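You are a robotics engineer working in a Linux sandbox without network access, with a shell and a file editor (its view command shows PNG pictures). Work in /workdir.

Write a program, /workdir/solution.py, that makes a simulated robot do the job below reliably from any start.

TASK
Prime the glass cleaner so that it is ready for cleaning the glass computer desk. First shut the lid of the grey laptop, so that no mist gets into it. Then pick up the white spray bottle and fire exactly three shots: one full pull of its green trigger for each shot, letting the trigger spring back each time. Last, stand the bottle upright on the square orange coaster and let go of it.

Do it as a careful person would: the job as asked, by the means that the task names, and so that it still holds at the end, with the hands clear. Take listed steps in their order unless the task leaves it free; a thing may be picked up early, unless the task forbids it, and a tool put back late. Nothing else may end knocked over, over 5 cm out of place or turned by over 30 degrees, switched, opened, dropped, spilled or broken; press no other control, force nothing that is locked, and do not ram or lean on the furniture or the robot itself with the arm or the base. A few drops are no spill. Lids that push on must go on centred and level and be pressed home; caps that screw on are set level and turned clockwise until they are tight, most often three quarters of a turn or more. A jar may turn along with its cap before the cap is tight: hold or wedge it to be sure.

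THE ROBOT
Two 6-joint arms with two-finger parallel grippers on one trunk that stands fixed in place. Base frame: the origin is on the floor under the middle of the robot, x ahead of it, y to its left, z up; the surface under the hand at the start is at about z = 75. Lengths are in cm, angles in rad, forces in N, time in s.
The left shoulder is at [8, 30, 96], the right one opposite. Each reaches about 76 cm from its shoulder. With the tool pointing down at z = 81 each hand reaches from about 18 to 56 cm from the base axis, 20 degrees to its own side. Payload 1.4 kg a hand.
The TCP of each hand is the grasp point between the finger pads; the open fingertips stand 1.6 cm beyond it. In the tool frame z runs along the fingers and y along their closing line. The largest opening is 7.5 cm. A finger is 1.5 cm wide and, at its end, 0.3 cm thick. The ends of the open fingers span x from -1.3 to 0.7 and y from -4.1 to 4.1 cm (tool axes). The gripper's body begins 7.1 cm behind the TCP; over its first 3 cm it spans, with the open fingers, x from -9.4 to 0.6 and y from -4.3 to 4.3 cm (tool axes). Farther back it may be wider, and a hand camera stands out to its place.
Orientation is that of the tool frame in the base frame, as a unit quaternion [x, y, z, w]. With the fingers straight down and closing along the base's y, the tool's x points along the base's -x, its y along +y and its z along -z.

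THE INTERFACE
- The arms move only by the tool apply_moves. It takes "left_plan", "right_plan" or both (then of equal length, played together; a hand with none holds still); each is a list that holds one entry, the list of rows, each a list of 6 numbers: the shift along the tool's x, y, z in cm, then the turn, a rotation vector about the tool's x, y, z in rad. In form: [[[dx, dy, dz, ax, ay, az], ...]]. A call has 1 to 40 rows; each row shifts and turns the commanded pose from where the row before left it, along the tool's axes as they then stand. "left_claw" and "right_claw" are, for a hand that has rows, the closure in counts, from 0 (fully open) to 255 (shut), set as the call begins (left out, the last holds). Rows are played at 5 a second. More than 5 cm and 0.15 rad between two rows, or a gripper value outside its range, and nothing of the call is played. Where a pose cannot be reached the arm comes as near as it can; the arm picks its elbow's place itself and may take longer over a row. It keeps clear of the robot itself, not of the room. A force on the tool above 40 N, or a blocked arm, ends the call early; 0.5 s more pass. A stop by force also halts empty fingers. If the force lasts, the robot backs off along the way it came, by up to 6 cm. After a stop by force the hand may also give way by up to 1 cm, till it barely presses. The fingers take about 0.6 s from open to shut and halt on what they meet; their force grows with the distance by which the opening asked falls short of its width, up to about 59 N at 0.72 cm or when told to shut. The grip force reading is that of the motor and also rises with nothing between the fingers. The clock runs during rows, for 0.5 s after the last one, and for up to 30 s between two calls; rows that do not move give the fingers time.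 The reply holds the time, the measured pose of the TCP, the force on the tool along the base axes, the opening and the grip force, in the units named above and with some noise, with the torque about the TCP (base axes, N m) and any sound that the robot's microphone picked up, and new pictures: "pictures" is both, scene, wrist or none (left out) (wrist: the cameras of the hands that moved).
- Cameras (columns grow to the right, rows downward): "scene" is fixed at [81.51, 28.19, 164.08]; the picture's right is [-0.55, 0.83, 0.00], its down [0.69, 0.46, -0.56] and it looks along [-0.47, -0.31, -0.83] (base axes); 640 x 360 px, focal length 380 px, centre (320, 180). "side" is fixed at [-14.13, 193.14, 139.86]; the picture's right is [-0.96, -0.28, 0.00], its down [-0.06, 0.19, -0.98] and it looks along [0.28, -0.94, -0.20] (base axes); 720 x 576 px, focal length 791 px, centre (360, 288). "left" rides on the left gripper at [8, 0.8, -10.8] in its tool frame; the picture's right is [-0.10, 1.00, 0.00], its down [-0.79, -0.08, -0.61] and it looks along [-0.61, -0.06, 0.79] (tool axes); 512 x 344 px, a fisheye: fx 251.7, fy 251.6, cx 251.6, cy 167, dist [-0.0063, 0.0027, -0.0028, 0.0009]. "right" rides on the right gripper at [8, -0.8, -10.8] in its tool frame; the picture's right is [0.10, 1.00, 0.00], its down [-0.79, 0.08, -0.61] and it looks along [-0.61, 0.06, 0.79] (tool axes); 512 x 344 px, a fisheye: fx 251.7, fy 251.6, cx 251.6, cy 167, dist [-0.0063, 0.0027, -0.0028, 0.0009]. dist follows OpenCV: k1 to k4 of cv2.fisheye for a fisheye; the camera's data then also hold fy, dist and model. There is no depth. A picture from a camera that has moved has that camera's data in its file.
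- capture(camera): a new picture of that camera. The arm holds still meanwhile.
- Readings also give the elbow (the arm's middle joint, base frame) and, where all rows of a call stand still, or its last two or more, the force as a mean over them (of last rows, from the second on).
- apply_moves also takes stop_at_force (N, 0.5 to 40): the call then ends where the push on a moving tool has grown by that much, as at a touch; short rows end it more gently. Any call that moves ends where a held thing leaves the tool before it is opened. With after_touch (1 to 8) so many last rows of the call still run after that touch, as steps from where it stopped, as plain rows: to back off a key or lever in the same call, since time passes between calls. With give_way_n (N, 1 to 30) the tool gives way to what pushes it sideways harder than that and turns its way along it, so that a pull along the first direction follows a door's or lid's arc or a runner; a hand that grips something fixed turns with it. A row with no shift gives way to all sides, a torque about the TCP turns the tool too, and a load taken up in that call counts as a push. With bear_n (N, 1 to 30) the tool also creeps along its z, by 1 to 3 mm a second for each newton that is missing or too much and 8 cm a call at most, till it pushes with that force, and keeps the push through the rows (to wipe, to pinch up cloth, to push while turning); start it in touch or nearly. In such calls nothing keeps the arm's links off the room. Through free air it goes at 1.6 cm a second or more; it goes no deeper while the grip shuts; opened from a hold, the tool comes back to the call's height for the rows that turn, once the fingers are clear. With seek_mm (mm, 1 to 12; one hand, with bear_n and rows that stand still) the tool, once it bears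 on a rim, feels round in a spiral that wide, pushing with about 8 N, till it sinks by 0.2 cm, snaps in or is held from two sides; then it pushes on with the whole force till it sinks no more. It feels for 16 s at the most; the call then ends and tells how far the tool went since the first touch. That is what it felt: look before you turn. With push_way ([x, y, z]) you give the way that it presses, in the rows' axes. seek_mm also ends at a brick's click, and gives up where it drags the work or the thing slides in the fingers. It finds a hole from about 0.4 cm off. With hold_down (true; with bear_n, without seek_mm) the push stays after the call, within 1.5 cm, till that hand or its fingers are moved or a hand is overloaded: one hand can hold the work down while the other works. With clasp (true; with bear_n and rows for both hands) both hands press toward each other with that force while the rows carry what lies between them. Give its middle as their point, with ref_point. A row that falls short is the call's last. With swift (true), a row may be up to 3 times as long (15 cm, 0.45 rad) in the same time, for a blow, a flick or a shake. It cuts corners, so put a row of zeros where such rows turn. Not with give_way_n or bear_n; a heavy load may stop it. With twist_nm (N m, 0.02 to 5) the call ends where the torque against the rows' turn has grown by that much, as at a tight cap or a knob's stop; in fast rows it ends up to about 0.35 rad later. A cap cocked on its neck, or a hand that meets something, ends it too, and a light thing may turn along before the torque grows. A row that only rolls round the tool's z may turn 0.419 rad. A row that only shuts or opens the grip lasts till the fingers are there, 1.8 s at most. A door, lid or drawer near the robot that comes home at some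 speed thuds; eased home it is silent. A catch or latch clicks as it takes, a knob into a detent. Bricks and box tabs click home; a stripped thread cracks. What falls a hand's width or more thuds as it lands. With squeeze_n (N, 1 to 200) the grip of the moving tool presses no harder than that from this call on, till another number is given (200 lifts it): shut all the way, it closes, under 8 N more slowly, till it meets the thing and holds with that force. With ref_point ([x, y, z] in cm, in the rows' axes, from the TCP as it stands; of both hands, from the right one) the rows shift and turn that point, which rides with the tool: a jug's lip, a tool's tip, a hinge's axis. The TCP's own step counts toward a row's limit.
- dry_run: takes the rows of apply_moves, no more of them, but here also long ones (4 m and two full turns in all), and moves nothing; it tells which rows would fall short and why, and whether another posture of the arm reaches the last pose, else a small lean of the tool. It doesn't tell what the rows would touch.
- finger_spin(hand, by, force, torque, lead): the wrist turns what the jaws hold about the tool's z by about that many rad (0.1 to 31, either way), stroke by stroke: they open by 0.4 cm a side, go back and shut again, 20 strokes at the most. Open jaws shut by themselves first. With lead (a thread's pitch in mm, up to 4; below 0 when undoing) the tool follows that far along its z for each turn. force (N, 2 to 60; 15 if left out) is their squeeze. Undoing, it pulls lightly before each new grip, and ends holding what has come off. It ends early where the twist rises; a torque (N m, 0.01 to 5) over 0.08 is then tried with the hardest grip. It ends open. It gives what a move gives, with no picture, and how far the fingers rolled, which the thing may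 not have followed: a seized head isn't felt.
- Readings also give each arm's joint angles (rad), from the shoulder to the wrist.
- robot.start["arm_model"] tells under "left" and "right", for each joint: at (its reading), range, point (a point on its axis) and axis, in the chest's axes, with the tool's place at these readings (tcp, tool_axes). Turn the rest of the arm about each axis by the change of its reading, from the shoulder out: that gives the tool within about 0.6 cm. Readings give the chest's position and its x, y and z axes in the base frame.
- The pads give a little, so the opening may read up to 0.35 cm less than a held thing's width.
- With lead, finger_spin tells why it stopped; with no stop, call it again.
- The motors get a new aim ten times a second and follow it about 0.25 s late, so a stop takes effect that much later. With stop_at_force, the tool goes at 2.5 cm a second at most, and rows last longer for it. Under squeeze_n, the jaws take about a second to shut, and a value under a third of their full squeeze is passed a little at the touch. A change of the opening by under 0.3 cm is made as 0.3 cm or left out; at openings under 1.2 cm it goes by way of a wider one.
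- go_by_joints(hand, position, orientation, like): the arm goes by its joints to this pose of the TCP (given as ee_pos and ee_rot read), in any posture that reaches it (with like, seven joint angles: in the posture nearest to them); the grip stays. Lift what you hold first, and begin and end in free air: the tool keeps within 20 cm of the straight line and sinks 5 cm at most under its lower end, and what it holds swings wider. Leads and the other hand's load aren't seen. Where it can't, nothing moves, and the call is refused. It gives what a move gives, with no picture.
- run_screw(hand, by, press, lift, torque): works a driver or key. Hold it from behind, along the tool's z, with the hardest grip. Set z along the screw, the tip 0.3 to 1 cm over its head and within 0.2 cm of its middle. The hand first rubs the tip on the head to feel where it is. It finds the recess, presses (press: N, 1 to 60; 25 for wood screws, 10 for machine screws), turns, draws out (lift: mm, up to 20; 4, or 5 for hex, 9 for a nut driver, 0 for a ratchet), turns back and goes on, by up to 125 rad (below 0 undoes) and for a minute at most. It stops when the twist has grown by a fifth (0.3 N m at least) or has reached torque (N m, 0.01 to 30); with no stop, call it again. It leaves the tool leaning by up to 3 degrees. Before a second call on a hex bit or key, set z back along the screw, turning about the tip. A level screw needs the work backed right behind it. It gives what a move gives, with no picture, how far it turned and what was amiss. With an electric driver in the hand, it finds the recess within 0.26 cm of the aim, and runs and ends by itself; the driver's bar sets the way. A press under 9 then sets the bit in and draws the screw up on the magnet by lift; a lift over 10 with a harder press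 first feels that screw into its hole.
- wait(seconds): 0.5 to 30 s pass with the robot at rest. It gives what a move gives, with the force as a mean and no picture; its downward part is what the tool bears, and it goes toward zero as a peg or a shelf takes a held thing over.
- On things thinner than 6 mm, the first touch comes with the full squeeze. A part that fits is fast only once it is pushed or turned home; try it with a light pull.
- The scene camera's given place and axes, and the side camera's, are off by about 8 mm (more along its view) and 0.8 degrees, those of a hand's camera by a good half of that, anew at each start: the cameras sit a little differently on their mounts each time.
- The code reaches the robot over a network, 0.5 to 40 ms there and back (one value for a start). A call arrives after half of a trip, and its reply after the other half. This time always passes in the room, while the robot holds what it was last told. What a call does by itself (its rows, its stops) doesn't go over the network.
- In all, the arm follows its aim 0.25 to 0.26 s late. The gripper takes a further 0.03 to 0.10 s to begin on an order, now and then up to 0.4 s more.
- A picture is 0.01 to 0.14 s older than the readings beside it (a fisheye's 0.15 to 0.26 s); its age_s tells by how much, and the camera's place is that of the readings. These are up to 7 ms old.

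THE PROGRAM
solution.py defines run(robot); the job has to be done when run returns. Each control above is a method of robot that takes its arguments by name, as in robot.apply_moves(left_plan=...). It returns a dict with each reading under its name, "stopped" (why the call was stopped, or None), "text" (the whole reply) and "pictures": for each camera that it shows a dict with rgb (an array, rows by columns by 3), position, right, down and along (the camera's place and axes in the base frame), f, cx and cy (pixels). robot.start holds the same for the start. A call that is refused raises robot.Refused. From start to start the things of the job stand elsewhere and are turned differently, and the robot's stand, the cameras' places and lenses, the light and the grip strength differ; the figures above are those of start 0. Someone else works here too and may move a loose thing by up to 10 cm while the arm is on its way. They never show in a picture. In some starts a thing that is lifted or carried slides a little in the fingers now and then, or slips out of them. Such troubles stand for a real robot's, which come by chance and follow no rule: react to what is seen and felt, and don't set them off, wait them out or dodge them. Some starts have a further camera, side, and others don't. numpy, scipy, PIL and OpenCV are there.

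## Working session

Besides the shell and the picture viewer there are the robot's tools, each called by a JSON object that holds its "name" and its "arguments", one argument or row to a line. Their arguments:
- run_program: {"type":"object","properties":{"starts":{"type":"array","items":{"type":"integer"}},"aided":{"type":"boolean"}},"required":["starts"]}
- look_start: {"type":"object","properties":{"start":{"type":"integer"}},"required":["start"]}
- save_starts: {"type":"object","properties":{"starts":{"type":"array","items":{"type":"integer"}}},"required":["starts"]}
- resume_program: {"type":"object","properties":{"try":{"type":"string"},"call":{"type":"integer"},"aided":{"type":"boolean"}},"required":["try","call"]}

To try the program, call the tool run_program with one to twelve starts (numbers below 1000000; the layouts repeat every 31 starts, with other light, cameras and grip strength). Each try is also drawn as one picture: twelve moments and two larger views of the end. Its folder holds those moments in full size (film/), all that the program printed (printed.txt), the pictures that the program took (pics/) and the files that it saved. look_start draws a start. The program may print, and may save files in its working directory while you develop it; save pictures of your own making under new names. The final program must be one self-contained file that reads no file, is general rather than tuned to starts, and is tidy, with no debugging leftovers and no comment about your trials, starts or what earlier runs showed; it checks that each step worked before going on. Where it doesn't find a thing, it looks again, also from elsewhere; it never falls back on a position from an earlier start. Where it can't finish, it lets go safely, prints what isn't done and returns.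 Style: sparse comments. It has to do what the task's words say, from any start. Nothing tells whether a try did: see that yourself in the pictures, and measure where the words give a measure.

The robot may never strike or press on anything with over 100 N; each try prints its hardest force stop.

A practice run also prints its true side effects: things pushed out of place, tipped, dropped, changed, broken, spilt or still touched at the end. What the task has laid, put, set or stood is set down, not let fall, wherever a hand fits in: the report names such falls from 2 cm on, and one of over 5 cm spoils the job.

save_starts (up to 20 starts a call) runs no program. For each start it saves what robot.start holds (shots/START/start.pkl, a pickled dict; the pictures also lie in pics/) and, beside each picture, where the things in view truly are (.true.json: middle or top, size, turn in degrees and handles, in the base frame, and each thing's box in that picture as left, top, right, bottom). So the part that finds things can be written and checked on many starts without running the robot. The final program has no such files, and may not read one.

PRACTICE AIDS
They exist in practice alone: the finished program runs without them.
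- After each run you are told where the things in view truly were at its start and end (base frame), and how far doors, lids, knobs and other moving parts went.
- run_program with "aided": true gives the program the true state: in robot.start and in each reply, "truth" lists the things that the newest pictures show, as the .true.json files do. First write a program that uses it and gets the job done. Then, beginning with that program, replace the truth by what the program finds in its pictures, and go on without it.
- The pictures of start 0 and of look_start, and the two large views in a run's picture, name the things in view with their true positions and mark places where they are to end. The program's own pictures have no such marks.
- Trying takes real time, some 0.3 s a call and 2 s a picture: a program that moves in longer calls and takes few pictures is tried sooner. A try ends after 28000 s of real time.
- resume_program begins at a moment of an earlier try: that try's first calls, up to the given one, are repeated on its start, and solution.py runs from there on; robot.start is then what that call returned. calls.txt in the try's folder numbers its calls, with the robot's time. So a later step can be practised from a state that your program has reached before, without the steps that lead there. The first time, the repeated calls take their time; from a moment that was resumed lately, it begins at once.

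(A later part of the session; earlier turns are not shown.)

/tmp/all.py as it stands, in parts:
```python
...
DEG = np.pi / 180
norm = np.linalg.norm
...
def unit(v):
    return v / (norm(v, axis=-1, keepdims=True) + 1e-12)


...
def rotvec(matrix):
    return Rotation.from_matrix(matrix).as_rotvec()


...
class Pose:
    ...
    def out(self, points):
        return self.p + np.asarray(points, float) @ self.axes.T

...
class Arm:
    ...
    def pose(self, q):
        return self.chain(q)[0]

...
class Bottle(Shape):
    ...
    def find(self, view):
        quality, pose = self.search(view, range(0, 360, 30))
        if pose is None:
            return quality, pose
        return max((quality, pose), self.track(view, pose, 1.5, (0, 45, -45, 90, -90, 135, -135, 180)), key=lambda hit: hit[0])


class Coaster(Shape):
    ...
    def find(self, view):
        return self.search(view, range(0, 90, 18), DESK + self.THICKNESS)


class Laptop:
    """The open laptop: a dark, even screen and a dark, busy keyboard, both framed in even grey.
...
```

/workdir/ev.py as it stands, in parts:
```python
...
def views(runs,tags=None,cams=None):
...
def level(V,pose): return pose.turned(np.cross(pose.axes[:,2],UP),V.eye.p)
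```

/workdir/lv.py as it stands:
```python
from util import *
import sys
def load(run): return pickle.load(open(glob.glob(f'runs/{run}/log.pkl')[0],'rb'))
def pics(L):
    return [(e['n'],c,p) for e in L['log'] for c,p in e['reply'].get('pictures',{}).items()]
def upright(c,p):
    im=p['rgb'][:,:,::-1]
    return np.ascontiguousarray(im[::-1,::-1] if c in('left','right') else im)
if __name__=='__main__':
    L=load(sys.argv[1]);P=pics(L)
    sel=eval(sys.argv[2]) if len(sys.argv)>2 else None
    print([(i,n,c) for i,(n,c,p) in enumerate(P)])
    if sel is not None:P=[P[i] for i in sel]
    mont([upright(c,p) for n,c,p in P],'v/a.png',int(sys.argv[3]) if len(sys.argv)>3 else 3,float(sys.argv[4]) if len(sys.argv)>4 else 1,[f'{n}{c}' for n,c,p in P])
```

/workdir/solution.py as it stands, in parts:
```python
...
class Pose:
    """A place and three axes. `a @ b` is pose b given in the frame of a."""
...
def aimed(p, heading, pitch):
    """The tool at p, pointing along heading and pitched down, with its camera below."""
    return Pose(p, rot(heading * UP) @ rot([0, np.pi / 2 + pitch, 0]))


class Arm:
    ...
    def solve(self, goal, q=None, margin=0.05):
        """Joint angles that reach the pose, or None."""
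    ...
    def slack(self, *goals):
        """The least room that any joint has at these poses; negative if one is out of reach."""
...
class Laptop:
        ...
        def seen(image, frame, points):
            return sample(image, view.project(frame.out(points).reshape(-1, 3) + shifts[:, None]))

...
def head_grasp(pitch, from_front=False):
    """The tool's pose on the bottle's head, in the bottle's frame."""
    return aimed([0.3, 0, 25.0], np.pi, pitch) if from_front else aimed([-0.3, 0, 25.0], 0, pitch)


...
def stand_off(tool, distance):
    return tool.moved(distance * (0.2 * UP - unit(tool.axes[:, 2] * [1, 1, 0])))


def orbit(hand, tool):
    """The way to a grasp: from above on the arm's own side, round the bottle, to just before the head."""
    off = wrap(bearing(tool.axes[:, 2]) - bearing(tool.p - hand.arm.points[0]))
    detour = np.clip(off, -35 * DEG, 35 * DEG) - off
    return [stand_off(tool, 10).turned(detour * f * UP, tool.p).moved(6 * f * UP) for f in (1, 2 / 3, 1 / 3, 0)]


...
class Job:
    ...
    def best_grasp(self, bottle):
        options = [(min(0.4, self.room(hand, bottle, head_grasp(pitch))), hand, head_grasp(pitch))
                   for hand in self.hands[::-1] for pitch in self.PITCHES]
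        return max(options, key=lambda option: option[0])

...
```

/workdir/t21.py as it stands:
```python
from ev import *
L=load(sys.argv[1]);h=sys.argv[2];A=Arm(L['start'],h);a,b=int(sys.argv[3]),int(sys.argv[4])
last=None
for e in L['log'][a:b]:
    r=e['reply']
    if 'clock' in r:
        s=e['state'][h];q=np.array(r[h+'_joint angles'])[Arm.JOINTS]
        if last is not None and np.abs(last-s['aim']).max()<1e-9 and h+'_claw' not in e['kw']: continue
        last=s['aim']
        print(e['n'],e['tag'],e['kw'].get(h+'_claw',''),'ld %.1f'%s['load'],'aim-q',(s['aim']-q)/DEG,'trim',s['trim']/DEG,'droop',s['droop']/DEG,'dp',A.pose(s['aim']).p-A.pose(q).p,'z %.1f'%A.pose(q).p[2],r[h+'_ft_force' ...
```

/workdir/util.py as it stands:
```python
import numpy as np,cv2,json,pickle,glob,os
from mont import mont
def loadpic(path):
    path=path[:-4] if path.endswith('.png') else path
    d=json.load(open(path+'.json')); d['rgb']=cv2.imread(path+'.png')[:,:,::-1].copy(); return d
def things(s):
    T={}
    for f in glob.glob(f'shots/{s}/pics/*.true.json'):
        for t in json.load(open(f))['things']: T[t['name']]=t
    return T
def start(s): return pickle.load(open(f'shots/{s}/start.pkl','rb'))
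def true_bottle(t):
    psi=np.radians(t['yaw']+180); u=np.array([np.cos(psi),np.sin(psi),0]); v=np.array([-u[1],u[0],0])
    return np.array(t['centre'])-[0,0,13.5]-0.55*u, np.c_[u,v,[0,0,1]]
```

View /workdir/v/a.png

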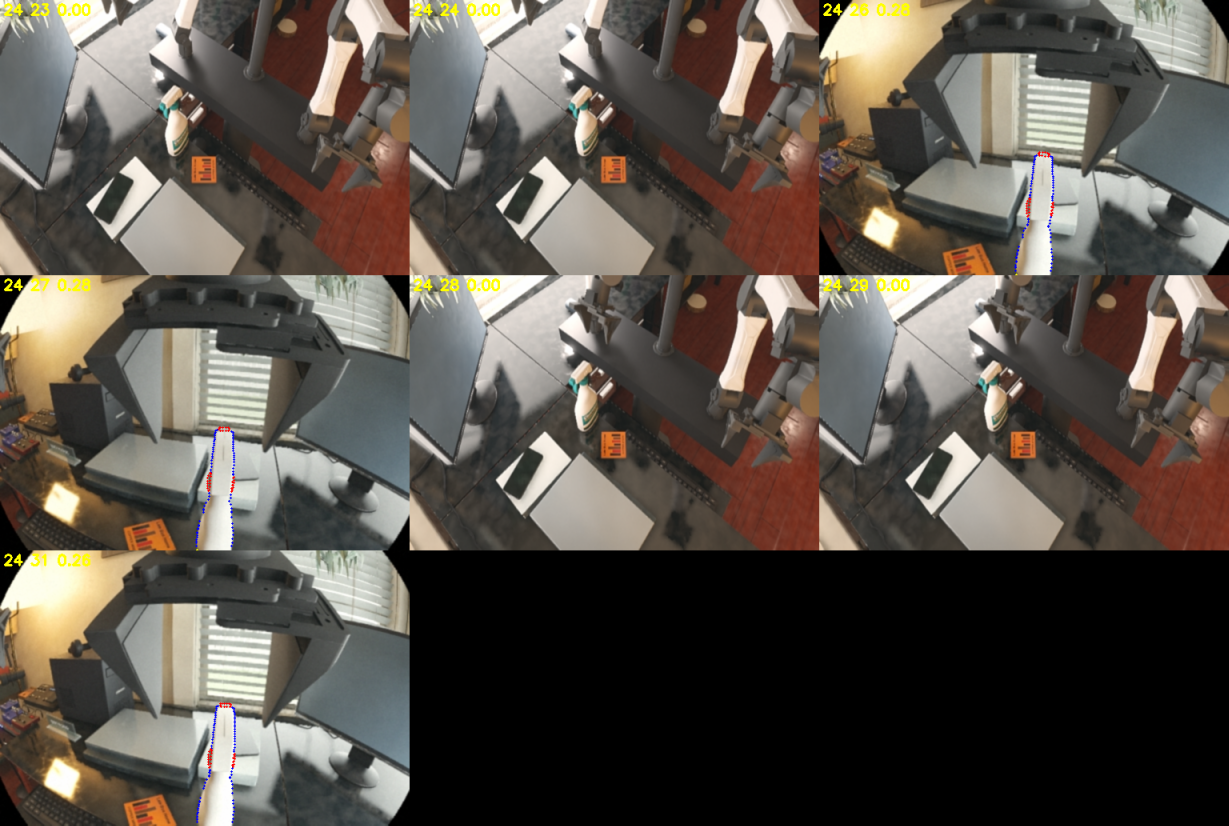

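```bash
cd /workdir && python - <<'EOF'
from ev import *
L=load('012_start22')
for e in L['log'][6:32]:
    r=e['reply'];T={t['name']:t for t in r.get('truth',[])}
    lid=T.get('laptop lid',{})
    print(e['n'],e['call'][:7],r.get('clock'),r.get('left_ee_pos'),r.get('left_ft_force'),lid.get('centre'),{k:v for k,v in lid.items() if 'turn' in k or 'angle' in k or 'pos' in k or 'open' in k},T.get('laptop',{}).get('centre'))
print(lid)
EOF
python t21.py 012_start18 right 60 150 | cut -c1-40,140-260
```

```text
7 apply_m 14.7 [31.11, 22.14, 108.88] [-0.9, 1.1, -3.3] [69.7, 14.7, 90.0] {'shut_open': [0.0, 115.0]} None
8 capture None None None [69.7, 14.7, 90.0] {'shut_open': [0.0, 115.0]} None
9 apply_m 21.0 [31.13, 22.11, 108.92] [-0.9, 0.7, -0.9] [69.7, 14.7, 90.0] {'shut_open': [0.0, 115.0]} None
10 apply_m 23.6 [46.59, 22.7, 108.73] [-0.4, -0.1, 0.9] [69.7, 14.7, 90.0] {'shut_open': [0.0, 115.0]} [64.0, 14.7, 78.9]
11 apply_m 26.3 [64.19, 23.36, 104.53] [-4.3, 1.3, 0.1] [69.7, 14.7, 90.0] {'shut_open': [0.0, 115.0]} [64.0, 14.7, 78.9]
12 apply_m 31.9 [55.8, 23.14, 87.45] [2.5, 0.6, 2.1] [67.5, 14.3, 83.8] {'shut_open': [0.0, 115.0]} [66.9, 14.4, 78.9]
13 apply_m 40.5 [54.69, 22.94, 85.69] [-3.9, 2.0, 1.3] [67.5, 14.3, 83.8] {'shut_open': [0.0, 115.0]} [66.9, 14.4, 78.9]
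14 apply_m 49.0 [53.99, 22.91, 82.56] [-1.3, 0.4, -0.4] [67.5, 14.3, 83.8] {'shut_open': [0.0, 115.0]} [66.9, 14.4, 78.9]
15 apply_m 57.6 [54.35, 22.72, 80.1] [-0.1, -0.9, 2.3] [67.5, 14.3, 83.8] {'shut_open': [0.0, 115.0]} [66.9, 14.4, 78.9]
16 apply_m 63.3 [54.38, 22.73, 79.42] [-0.4, 0.1, 2.9] [67.5, 14.3, 83.8] {'shut_open': [0.0, 115.0]} [66.9, 14.4, 78.9]
17 apply_m 67.3 [54.62, 23.09, 85.74] [3.3, -0.9, -2.5] [67.5, 14.3, 83.8] {'shut_open': [0.0, 115.0]} [66.9, 14.4, 78.9]
18 apply_m 72.2 [46.82, 23.05, 107.97] [0.2, 0.3, -1.7] [67.5, 14.3, 83.8] {'shut_open': [0.0, 115.0]} [66.9, 14.4, 78.9]
19 apply_m 73.8 [46.74, 23.06, 108.06] [-0.4, -0.1, -2.9] [67.5, 14.3, 83.8] {'shut_open': [0.0, 115.0]} [66.9, 14.4, 78.9]
20 apply_m 78.3 [46.77, 23.09, 108.23] [0.2, -0.6, -0.9] [67.5, 14.3, 83.8] {'shut_open': [0.0, 115.0]} [66.9, 14.4, 78.9]
21 apply_m 79.3 [46.66, 23.12, 108.19] [0.6, 0.0, -1.9] [67.5, 14.3, 83.8] {'shut_open': [0.0, 115.0]} [66.9, 14.4, 78.9]
22 apply_m 82.2 [67.18, 22.97, 105.34] [-3.5, 0.0, -0.9] [67.5, 14.3, 83.8] {'shut_open': [0.0, 115.0]} [66.9, 14.4, 78.9]
23 apply_m 88.4 [58.8, 22.98, 87.15] [-2.7, -0.2, 1.8] [67.4, 14.4, 83.5] {'shut_open': [0.0, 115.0]} [66.9, 14.4, 78.9]
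24 apply_m 97.0 [58.26, 22.97, 85.76] [-2.3, 1.8, 1.6] [67.2, 14.4, 82.7] {'shut_open': [0.0, 115.0]} [66.9, 14.4, 78.9]
25 apply_m 105.5 [57.47, 22.94, 82.49] [-3.2, 0.3, 1.3] [66.9, 14.4, 80.8] {'shut_open': [0.0, 115.0]} [66.9, 14.4, 78.9]
26 apply_m 114.1 [57.36, 22.93, 81.46] [-3.3, 0.8, 9.1] [66.9, 14.4, 80.3] {'shut_open': [0.0, 115.0]} [66.9, 14.4, 78.9]
27 apply_m 116.9 [57.37, 22.95, 81.45] [-1.9, 0.3, 9.9] [66.9, 14.4, 80.3] {'shut_open': [0.0, 115.0]} [66.9, 14.4, 78.9]
28 apply_m 120.2 [57.8, 23.16, 85.18] [3.5, 0.0, -1.4] [66.9, 14.4, 80.3] {'shut_open': [0.0, 115.0]} [66.9, 14.4, 78.9]
29 apply_m 125.4 [46.86, 23.31, 108.15] [1.3, 0.3, -0.1] [66.9, 14.4, 80.3] {'shut_open': [0.0, 115.0]} [66.9, 14.4, 78.9]
30 apply_m 126.9 [46.74, 23.27, 108.13] [0.7, 0.2, -1.8] [66.9, 14.4, 80.3] {'shut_open': [0.0, 115.0]} [66.9, 14.4, 78.9]
31 apply_m 129.5 [30.81, 21.89, 108.91] [0.3, -0.1, -2.5] [66.9, 14.4, 80.3] {'shut_open': [0.0, 115.0]} None
32 capture None None None [66.9, 14.4, 80.3] {'shut_open': [0.0, 115.0]} None
{'name': 'laptop lid', 'centre': [66.9, 14.4, 80.3], 'handles': [[55.3, 15.3, 80.3]], 'moves': 'turns', 'axis': [0.08, 1.0, 0.0], 'pivot': [78.2, 13.5, 80.2], 'now': -0.0, 'shut_open': [0.0, 115.0]}
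61 take  ld 1.0 aim-q [-0.11 -1.58 -2.88.02 3.59] z 103.8 -10.5 
63 spray  ld 1.0 aim-q [ 0.25 -1.51 -3.29 -0.17] dp [1.97 0.75 4.98] z 104.8 -11.0 
64 spray  ld 1.0 aim-q [-0.09 -1.51 -3.03 -0.46] dp [2.19 0.73 5.2 ] z 105.2 -11.1 
88 place  ld 1.0 aim-q [ 0.23 -2.27 -2.96 -0.75] dp [1.39 1.69 6.39] z 103.6 -10.6 
89 place  ld 1.0 aim-q [ 0.43 -2.76 -2.2  -1.  ] dp [1.59 2.11 6.92] z 102.4 -2.1 stopped in row 2 (right hand):
90 place  ld 1.0 aim-q [ 0.08 -2.53 -2.2  -1.  ] dp [1.41 1.47 5.95] z 102.8 -11.4 
92 place  ld 1.0 aim-q [ 0.05 -2.85 -1.2  -1.  ] dp [1.22 1.21 5.69] z 102.6 -2.7 
93 place  ld 0.0 aim-q [ 0.12  0.07  1.0  -1.  ] dp [-0.24 -0.23 -0.83] z 102.3 4.5 
94 place 0 ld 0.0 aim-q [ 0.12  0.07  0.4  -1.  ] dp [-0.18 -0.05 -0.42] z 101.9 0.9 
95 place  ld 0.0 aim-q [-0.15 -0.65  0.5  -1.  ] dp [-0.21 -0.28 -0.03] z 110.4 1.9 
96 place  ld 0.0 aim-q [-0.3   0.68 -0.7  -1.  ] dp [ 0.11 -0.2   0.13] z 108.9 -2.0 
99 take  ld 0.0 aim-q [ 0.2   1.21 -1.73 -1.  ] dp [-0.11  0.25 -0.08] z 108.0 -4.4 
101 take  ld 0.0 aim-q [ 0.11 -0.62  0.5  -1.  ] dp [-0.17  0.06  0.25] z 104.4 2.2 
103 take  ld 0.0 aim-q [-0.18  0.83 -1.1  -1.  ] dp [0.39 0.3  0.17] z 103.8 -1.3 
105 take  ld 0.0 aim-q [ 0.03  0.46 -0.2  -1.  ] dp [ 0.04  0.1  -0.27] z 102.9 -3.1 
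106 take  ld 0.0 aim-q [-0.02 -0.59  0.1  -1.  ] dp [-0.14 -0.11  0.36] z 101.8 -0.2 
107 take  ld 0.0 aim-q [ 0.13 -0.68 -0.8  -1.  ] dp [0.1  0.28 1.34] z 102.4 -1.7 
109 take 255 ld 0.0 aim-q [ 0.01 -0.68 -0.4  -1.  ] dp [0.15 0.18 1.24] z 102.5 0.1 
111 take  ld 1.0 aim-q [ 0.24 -3.55 -3.21.63 7.82] z 102.5 0.0 stopped in row 9 (right hand):
112 take  ld 1.0 aim-q [ 0.03 -3.07 -2.51.24 6.27] z 102.9 -11.0 
114 take  ld 1.0 aim-q [-0.05 -3.92 -1.71.31 7.16] z 102.5 0.0 stopped in row 4 (right hand):
115 take  ld 1.0 aim-q [ 0.09 -3.   -2.51.31 6.26] z 102.9 -10.2 
117 take  ld 0.0 aim-q [-0.05  0.12  0.50.33 0.1 ] z 102.6 2.5 
118 take 0 ld 0.0 aim-q [-0.05  0.12  0.   0.15 -0.1 ] z 102.8 2.0 
119 take  ld 0.0 aim-q [-0.14 -0.63  0.3 -0.34  0.02] z 110.9 2.2 
120 take  ld 0.0 aim-q [-0.14  0.3  -0.6 -0.15  0.21] z 108.9 -3.4 
123 take  ld 0.0 aim-q [ 0.23  0.52 -0.4  0.19 -0.14] z 108.3 -4.2 
125 take  ld 0.0 aim-q [ 0.23 -0.43  0.4  0.1   0.15] z 104.3 2.0 
127 take  ld 0.0 aim-q [ 0.29  0.53 -0.3  0.39 -0.1 ] z 103.9 -3.0 
128 take  ld 0.0 aim-q [ 0.18  0.69 -0.2 -0.53] z 103.9 0.1 
130 take  ld 0.0 aim-q [ 0.16  0.47 -0.70.37 0.13] z 102.0 -1.3 
131 take  ld 0.0 aim-q [ 0.03 -0.44 -0.6  0.13  0.71] z 102.4 -3.8 
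133 take 255 ld 0.0 aim-q [ 0.14 -0.44 -.19  0.08  0.41] z 102.7 0.4 
135 take  ld 1.0 aim-q [ 0.09 -3.2  -2.41.52 6.88] z 103.1 -8.5 
136 take  ld 1.0 aim-q [ 0.09 -2.24 -2.91.56 6.3 ] z 105.5 -10.7 
137 take  ld 1.0 aim-q [ 0.14 -2.04 -2.6   0.46] dp [1.44 1.66 6.42] z 105.9 -9.5 
141 place  ld 1.0 aim-q [ 0.12 -1.96 -3.46  0.46] dp [1.55 1.86 6.81] z 104.5 -11.2 
144 place  ld 1.0 aim-q [ 0.09 -3.37 -1.37  0.13] dp [1.57 1.68 7.51] z 102.8 -2.0 stopped in row 5 (right hand):
145 place  ld 1.0 aim-q [-0.03 -2.4  -2.37  0.13] dp [1.39 1.61 6.44] z 103.0 -9.5 
147 place  ld 0.0 aim-q [-0.15 -0.54  0.37  0.13] dp [ 0.18 -0.08  0.48] z 102.7 0.9 
148 place 0 ld 0.0 aim-q [-0.15 -0.54  0.37  0.13] dp [ 0.15 -0.06  0.48] z 102.7 1.6 
149 place  ld 0.0 aim-q [ 0.01 -0.67  0.37  0.13] dp [-0.34 -0.28  0.22] z 110.5 0.9 
150 place  ld 0.0 aim-q [-0.56  0.08 -0.37  0.13] dp [-0.1  -0.12  0.16] z 109.1 -0.7 
```

```bash
cd /workdir && cat > t24.py <<'EOF'
from ev import *
rows=[]
for f in sorted(glob.glob('runs/01[12]*/log.pkl')):
    L=pickle.load(open(f,'rb'));A={h:Arm(L['start'],h) for h in('left','right')};prev={h:None for h in A}
    for e in L['log']:
        r=e['reply']
        if 'clock' not in r: continue
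        for h in A:
            s=e['state'][h];q=np.array(r[h+'_joint angles'])[Arm.JOINTS]
            if prev[h] is not None and np.abs(prev[h][0]-s['aim']).max()>1e-9 and s['load']>0.3 and e['call']=='apply_moves':
                a,m=A[h].pose(s['aim']),A[h].pose(q)
                rows.append((norm(a.p-m.p),norm(rotvec(a.axes.T@m.axes))/DEG,np.abs(s['aim']-q).max()/DEG,norm(m.p-A[h].pose(prev[h][1]).p),norm(a.p-A[h].pose(prev[h][0]).p),r['clock']-prev[h][2],f[5:-8],e['n'],e['tag'],(r['stopped'] or '')[8:16]))
            prev[h]=(s['aim'],q,r['clock'])
rows.sort(reverse=True)
for r in rows[:45]: print('lag %.1f rot %.1f joint %.1f moved %.1f aimmoved %.1f dt %.1f'%r[:6],*r[6:])
print(len(rows),[ (round(r[0],1),r[6],r[7]) for r in rows[45:] if r[-1]])
EOF
python t24.py
```

```text
lag 8.8 rot 14.3 joint 7.4 moved 1.0 aimmoved 1.6 dt 1.1 012_start19 72 place 
lag 8.5 rot 12.8 joint 6.1 moved 0.5 aimmoved 8.4 dt 2.2 012_start6 37 take 
lag 8.4 rot 14.4 joint 8.8 moved 1.0 aimmoved 1.6 dt 3.2 012_start19 75 place 
lag 8.3 rot 13.8 joint 7.7 moved 1.4 aimmoved 1.4 dt 2.9 012_start19 71 place 
lag 8.1 rot 13.4 joint 6.6 moved 0.6 aimmoved 6.7 dt 3.0 012_start18 111 take in row 9
lag 7.9 rot 14.3 joint 9.0 moved 1.7 aimmoved 1.1 dt 3.4 012_start18 144 place in row 5
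lag 7.7 rot 14.1 joint 9.1 moved 13.0 aimmoved 13.8 dt 3.5 012_start6 104 place 
lag 7.6 rot 12.8 joint 7.3 moved 2.5 aimmoved 1.6 dt 1.8 012_start6 38 take 
lag 7.6 rot 12.8 joint 7.4 moved 27.9 aimmoved 28.9 dt 6.5 011_start1 97 place 
lag 7.4 rot 13.1 joint 8.6 moved 0.5 aimmoved 0.7 dt 1.1 012_start6 39 take 
lag 7.4 rot 13.8 joint 8.7 moved 1.3 aimmoved 0.8 dt 1.4 012_start18 89 place in row 2
lag 7.4 rot 12.9 joint 7.1 moved 0.5 aimmoved 0.6 dt 1.8 012_start18 114 take in row 4
lag 7.2 rot 13.0 joint 7.9 moved 2.8 aimmoved 2.8 dt 2.6 012_start18 141 place 
lag 7.2 rot 12.3 joint 7.2 moved 15.6 aimmoved 16.4 dt 3.9 012_start10 72 place 
lag 7.2 rot 12.6 joint 7.3 moved 20.9 aimmoved 21.6 dt 5.0 012_start19 67 place 
lag 7.1 rot 12.7 joint 7.8 moved 0.6 aimmoved 0.5 dt 1.0 012_start19 68 place 
lag 7.1 rot 12.4 joint 6.7 moved 0.6 aimmoved 7.1 dt 2.4 012_start18 135 take 
lag 7.0 rot 11.4 joint 5.1 moved 0.7 aimmoved 7.1 dt 2.3 012_start22 47 take 
lag 7.0 rot 12.4 joint 8.1 moved 1.3 aimmoved 2.0 dt 3.7 011_start1 100 place in row 6
lag 6.9 rot 12.7 joint 6.5 moved 0.5 aimmoved 1.0 dt 0.9 012_start21 41 spray 
lag 6.8 rot 11.7 joint 6.3 moved 0.9 aimmoved 1.1 dt 2.6 012_start25 98 place 
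lag 6.8 rot 11.7 joint 6.7 moved 0.2 aimmoved 0.6 dt 1.0 012_start10 73 place 
lag 6.8 rot 12.5 joint 7.8 moved 0.6 aimmoved 0.9 dt 1.2 012_start18 137 take 
lag 6.8 rot 11.8 joint 6.6 moved 0.6 aimmoved 0.6 dt 0.9 012_start25 95 place 
lag 6.8 rot 11.8 joint 6.5 moved 29.2 aimmoved 30.0 dt 6.8 012_start25 94 place 
lag 6.8 rot 11.9 joint 6.7 moved 21.4 aimmoved 22.4 dt 5.2 012_start18 88 place 
lag 6.7 rot 13.9 joint 9.3 moved 1.0 aimmoved 0.9 dt 1.3 012_start6 74 spray 
lag 6.6 rot 13.2 joint 7.9 moved 2.0 aimmoved 2.2 dt 2.5 012_start6 73 spray 
lag 6.6 rot 11.5 joint 4.8 moved 1.6 aimmoved 0.4 dt 1.2 012_start6 70 take 
lag 6.6 rot 12.4 joint 7.1 moved 1.2 aimmoved 1.3 dt 2.4 012_start22 85 place 
lag 6.6 rot 13.0 joint 9.4 moved 1.0 aimmoved 2.1 dt 2.8 012_start6 107 place 
lag 6.6 rot 11.7 joint 6.5 moved 2.3 aimmoved 1.8 dt 1.7 012_start18 136 take 
lag 6.6 rot 12.8 joint 7.6 moved 23.2 aimmoved 23.4 dt 9.3 012_start6 72 spray 
lag 6.6 rot 12.0 joint 5.9 moved 0.7 aimmoved 0.5 dt 0.9 012_start21 40 spray 
lag 6.5 rot 12.5 joint 7.5 moved 5.8 aimmoved 6.2 dt 2.4 012_start22 82 place 
lag 6.5 rot 12.6 joint 7.0 moved 2.3 aimmoved 2.5 dt 1.7 012_start7 37 take 
lag 6.5 rot 12.2 joint 7.2 moved 1.1 aimmoved 1.0 dt 2.7 012_start11 67 place 
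lag 6.5 rot 11.9 joint 5.9 moved 2.1 aimmoved 3.1 dt 1.7 012_start21 36 take 
lag 6.5 rot 11.4 joint 7.2 moved 0.7 aimmoved 0.8 dt 3.2 012_start25 101 place 
lag 6.5 rot 12.7 joint 7.4 moved 0.4 aimmoved 0.4 dt 1.2 012_start21 37 take 
lag 6.4 rot 12.0 joint 7.0 moved 11.9 aimmoved 13.0 dt 4.0 012_start11 64 place 
lag 6.4 rot 12.2 joint 7.0 moved 0.5 aimmoved 0.5 dt 1.1 011_start1 38 take 
lag 6.4 rot 11.6 joint 5.8 moved 2.3 aimmoved 3.2 dt 1.8 011_start1 37 take 
lag 6.3 rot 12.2 joint 7.3 moved 12.4 aimmoved 13.5 dt 5.0 012_start7 98 place 
lag 6.3 rot 11.8 joint 6.2 moved 0.3 aimmoved 5.8 dt 2.5 012_start7 36 take 
130 [(np.float64(0.8), '012_start20', 41)]
```

```bash
cd /workdir && cat > t25.py <<'EOF'
from ev import *
LS=Laptop();out=[]
for run,n,tag,c,V,T in views(['009*','01[012]*'],['lid'],['left','right']):
    q,P,a=LS.find(V);t=np.array(things(int(run.split('start')[1])%31)['laptop']['centre'])
    ray=P.p-V.eye.p;h=LS.DECK-V.eye.p[2]
    flat=ray*[1,1,0];b=V.eye.p+unit(flat)*np.sqrt(max(0,ray@ray-h*h))
    c_=level(V,P).p;d=V.eye.p+ray*h/ray[2]
    out.append((run,n,q,a,P.p,P.axes,V.eye.p,t))
    if q>0.4: print(run[4:],n,'q %.2f a %.0f'%(q,a/DEG),'raw',P.p-[t[0],t[1],LS.DECK],'height',(b-t)[:1],'level',(c_-[t[0],t[1],LS.DECK])[::2],'ray',(d-t)[:1])
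    else: print('      ',run[4:],n,'q %.2f'%q)
pickle.dump(out,open('lap.pkl','wb'))
EOF
python t25.py
```

```text
start1 8 q 0.75 a 60 raw [-1.92  0.96 -2.27] height [-0.3] level [-0.96 -0.59] ray [-4.7]
       start1 19 q 0.19
start14 8 q 0.71 a 60 raw [-1.53  0.07 -1.27] height [-0.67] level [-0.16  0.25] ray [-2.99]
       start14 19 q 0.18
start23 8 q 0.47 a 60 raw [-1.63 -0.66 -0.55] height [-1.26] level [-1.47 -0.34] ray [-2.36]
start23 10 q 0.48 a 60 raw [-1.42 -0.58 -0.87] height [-0.84] level [-0.62  0.35] ray [-2.67]
start23 12 q 0.52 a 59 raw [-0.96 -0.78 -0.37] height [-0.75] level [-1.15 -0.83] ray [-1.49]
       start23 23 q 0.13
start4 8 q 0.51 a 58 raw [2.06 0.67 2.24] height [0.52] level [0.6  0.96] ray [5.17]
       start4 19 q 0.02
start5 8 q 0.69 a 61 raw [-1.8   0.32 -3.17] height [0.23] level [ 0.19 -1.15] ray [-5.67]
       start5 19 q 0.08
start9 8 q 0.75 a 58 raw [0.19 0.32 1.26] height [-0.72] level [-0.09  0.74] ray [1.81]
       start9 19 q 0.14
start1 8 q 0.76 a 60 raw [-2.    1.05 -2.14] height [-0.46] level [-0.99 -0.37] ray [-4.61]
       start1 21 q 0.23
start10 8 q 0.48 a 58 raw [-0.98  1.63 -1.28] height [-0.17] level [-0.03 -0.17] ray [-2.81]
start10 10 q 0.51 a 58 raw [-0.95  1.09  0.11] height [-1.02] level [-0.79  0.36] ray [-0.76]
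       start10 23 q 0.07
start11 8 q 0.66 a 59 raw [-0.53  0.7  -1.22] height [0.25] level [-0.43 -0.84] ray [-2.11]
       start11 21 q 0.15
       start15 8 q 0.28
start15 10 q 0.76 a 58 raw [ 0.15 -4.7   5.1 ] height [-2.59] level [-1.63  1.41] ray [10.71]
       start15 23 q 0.14
start18 8 q 0.58 a 60 raw [-0.56 -0.88 -1.39] height [0.35] level [0.64 0.35] ray [-2.41]
       start18 21 q 0.12
start19 8 q 0.62 a 61 raw [-0.    0.29  0.27] height [-0.16] level [0.15 0.15] ray [0.42]
       start19 21 q 0.12
start20 8 q 0.66 a 59 raw [ 0.25 -0.63  3.01] height [-1.81] level [-0.45  1.86] ray [4.45]
       start20 21 q 0.08
start21 8 q 0.67 a 58 raw [-0.44 -0.86  1.97] height [-1.74] level [-1.2   0.93] ray [2.39]
       start21 21 q 0.24
start22 8 q 0.66 a 60 raw [-2.51 -0.55 -2.7 ] height [-0.61] level [-0.05  0.08] ray [-5.77]
       start22 32 q 0.16
start24 8 q 0.71 a 59 raw [ 0.44 -0.18  2.15] height [-1.11] level [-0.52  1.09] ray [3.27]
       start24 21 q 0.10
start25 8 q 0.70 a 61 raw [-1.75  1.77 -4.1 ] height [1.2] level [ 0.09 -1.97] ray [-6.56]
       start25 21 q 0.15
start6 8 q 0.68 a 60 raw [-1.78  2.46 -3.43] height [0.4] level [ 0.25 -0.17] ray [-6.29]
       start6 21 q 0.11
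start7 8 q 0.64 a 58 raw [-0.49 -1.22  1.06] height [-1.25] level [-0.3   1.13] ray [0.85]
       start7 21 q 0.04
```

```bash
cd /workdir && cat > t26.py <<'EOF'
from lv import *
import solution as S
from solution import *
np.set_printoptions(suppress=True,precision=2,linewidth=170)
L=load('012_start15')
class R: start=L['start']
J=Job(R);h=J.hands[1]
a=[a for i,a in L['notes'] if a[0]=='sight'][0];seen=Pose(a[3],a[4]);exp=Pose(a[5],a[6])
print(seen.p,seen.yaw/DEG,seen.tilt/DEG,exp.p,exp.yaw/DEG, J.best_grasp(exp)[0],J.best_grasp(exp)[2].axes[2,2])
for b in (exp,seen,upright(seen)):
  for p in J.PITCHES:
    print([None if (q:=h.arm.solve(t)) is None else round(min((q-h.arm.low).min(),(h.arm.high-q).min()),2) for t in orbit(h,b@head_grasp(p))+[b@head_grasp(p)]], h.arm.solve(stand_off(b@head_grasp(p),10)))
h=J.hands[0]
for x in (59,64,69,71):
  for y in (9.7,14.7):
    print(x,y,[(p,round(h.arm.slack(aimed([x+11.3-11.5+7,y+9,80.2+19.9+3],0,p*DEG)),2)) for p in (15,20,25,30,35,40)])
EOF
python t26.py
```

```text
[ 52.45 -16.26  74.59] 82.86172610654474 2.8363664009250886 [ 51.65 -14.52  75.  ] 78.73954047477007 0.13897346420043277 -0.49999999999856715
[np.float64(0.57), np.float64(0.46), np.float64(0.3), np.float64(0.1), np.float64(0.45)] [-0.1   0.58  1.02  1.43  0.7  -1.43]
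[np.float64(0.71), np.float64(0.59), np.float64(0.43), np.float64(0.14), np.float64(0.55)] [-0.16  0.57  1.11  1.4   0.52 -1.5 ]
[np.float64(0.54), np.float64(0.41), np.float64(0.23), None, np.float64(0.35)] None
[np.float64(0.74), np.float64(0.6), np.float64(0.32), None, np.float64(0.48)] None
[np.float64(0.59), np.float64(0.43), np.float64(0.21), None, np.float64(0.32)] None
[np.float64(0.71), np.float64(0.58), np.float64(0.31), None, np.float64(0.46)] None
59 9.7 [(15, np.float64(1.3)), (20, np.float64(1.31)), (25, np.float64(1.26)), (30, np.float64(1.09)), (35, np.float64(0.89)), (40, np.float64(0.58))]
59 14.7 [(15, np.float64(1.32)), (20, np.float64(1.41)), (25, np.float64(1.32)), (30, np.float64(1.17)), (35, np.float64(0.98)), (40, np.float64(0.72))]
64 9.7 [(15, np.float64(1.19)), (20, np.float64(1.04)), (25, np.float64(0.85)), (30, np.float64(0.54)), (35, -1.0), (40, -1.0)]
64 14.7 [(15, np.float64(1.25)), (20, np.float64(1.11)), (25, np.float64(0.94)), (30, np.float64(0.69)), (35, -1.0), (40, -1.0)]
69 9.7 [(15, np.float64(0.7)), (20, -1.0), (25, -1.0), (30, -1.0), (35, -1.0), (40, -1.0)]
69 14.7 [(15, np.float64(0.8)), (20, np.float64(0.53)), (25, -1.0), (30, -1.0), (35, -1.0), (40, -1.0)]
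71 9.7 [(15, -1.0), (20, -1.0), (25, -1.0), (30, -1.0), (35, -1.0), (40, -1.0)]
71 14.7 [(15, np.float64(0.47)), (20, -1.0), (25, -1.0), (30, -1.0), (35, -1.0), (40, -1.0)]
```

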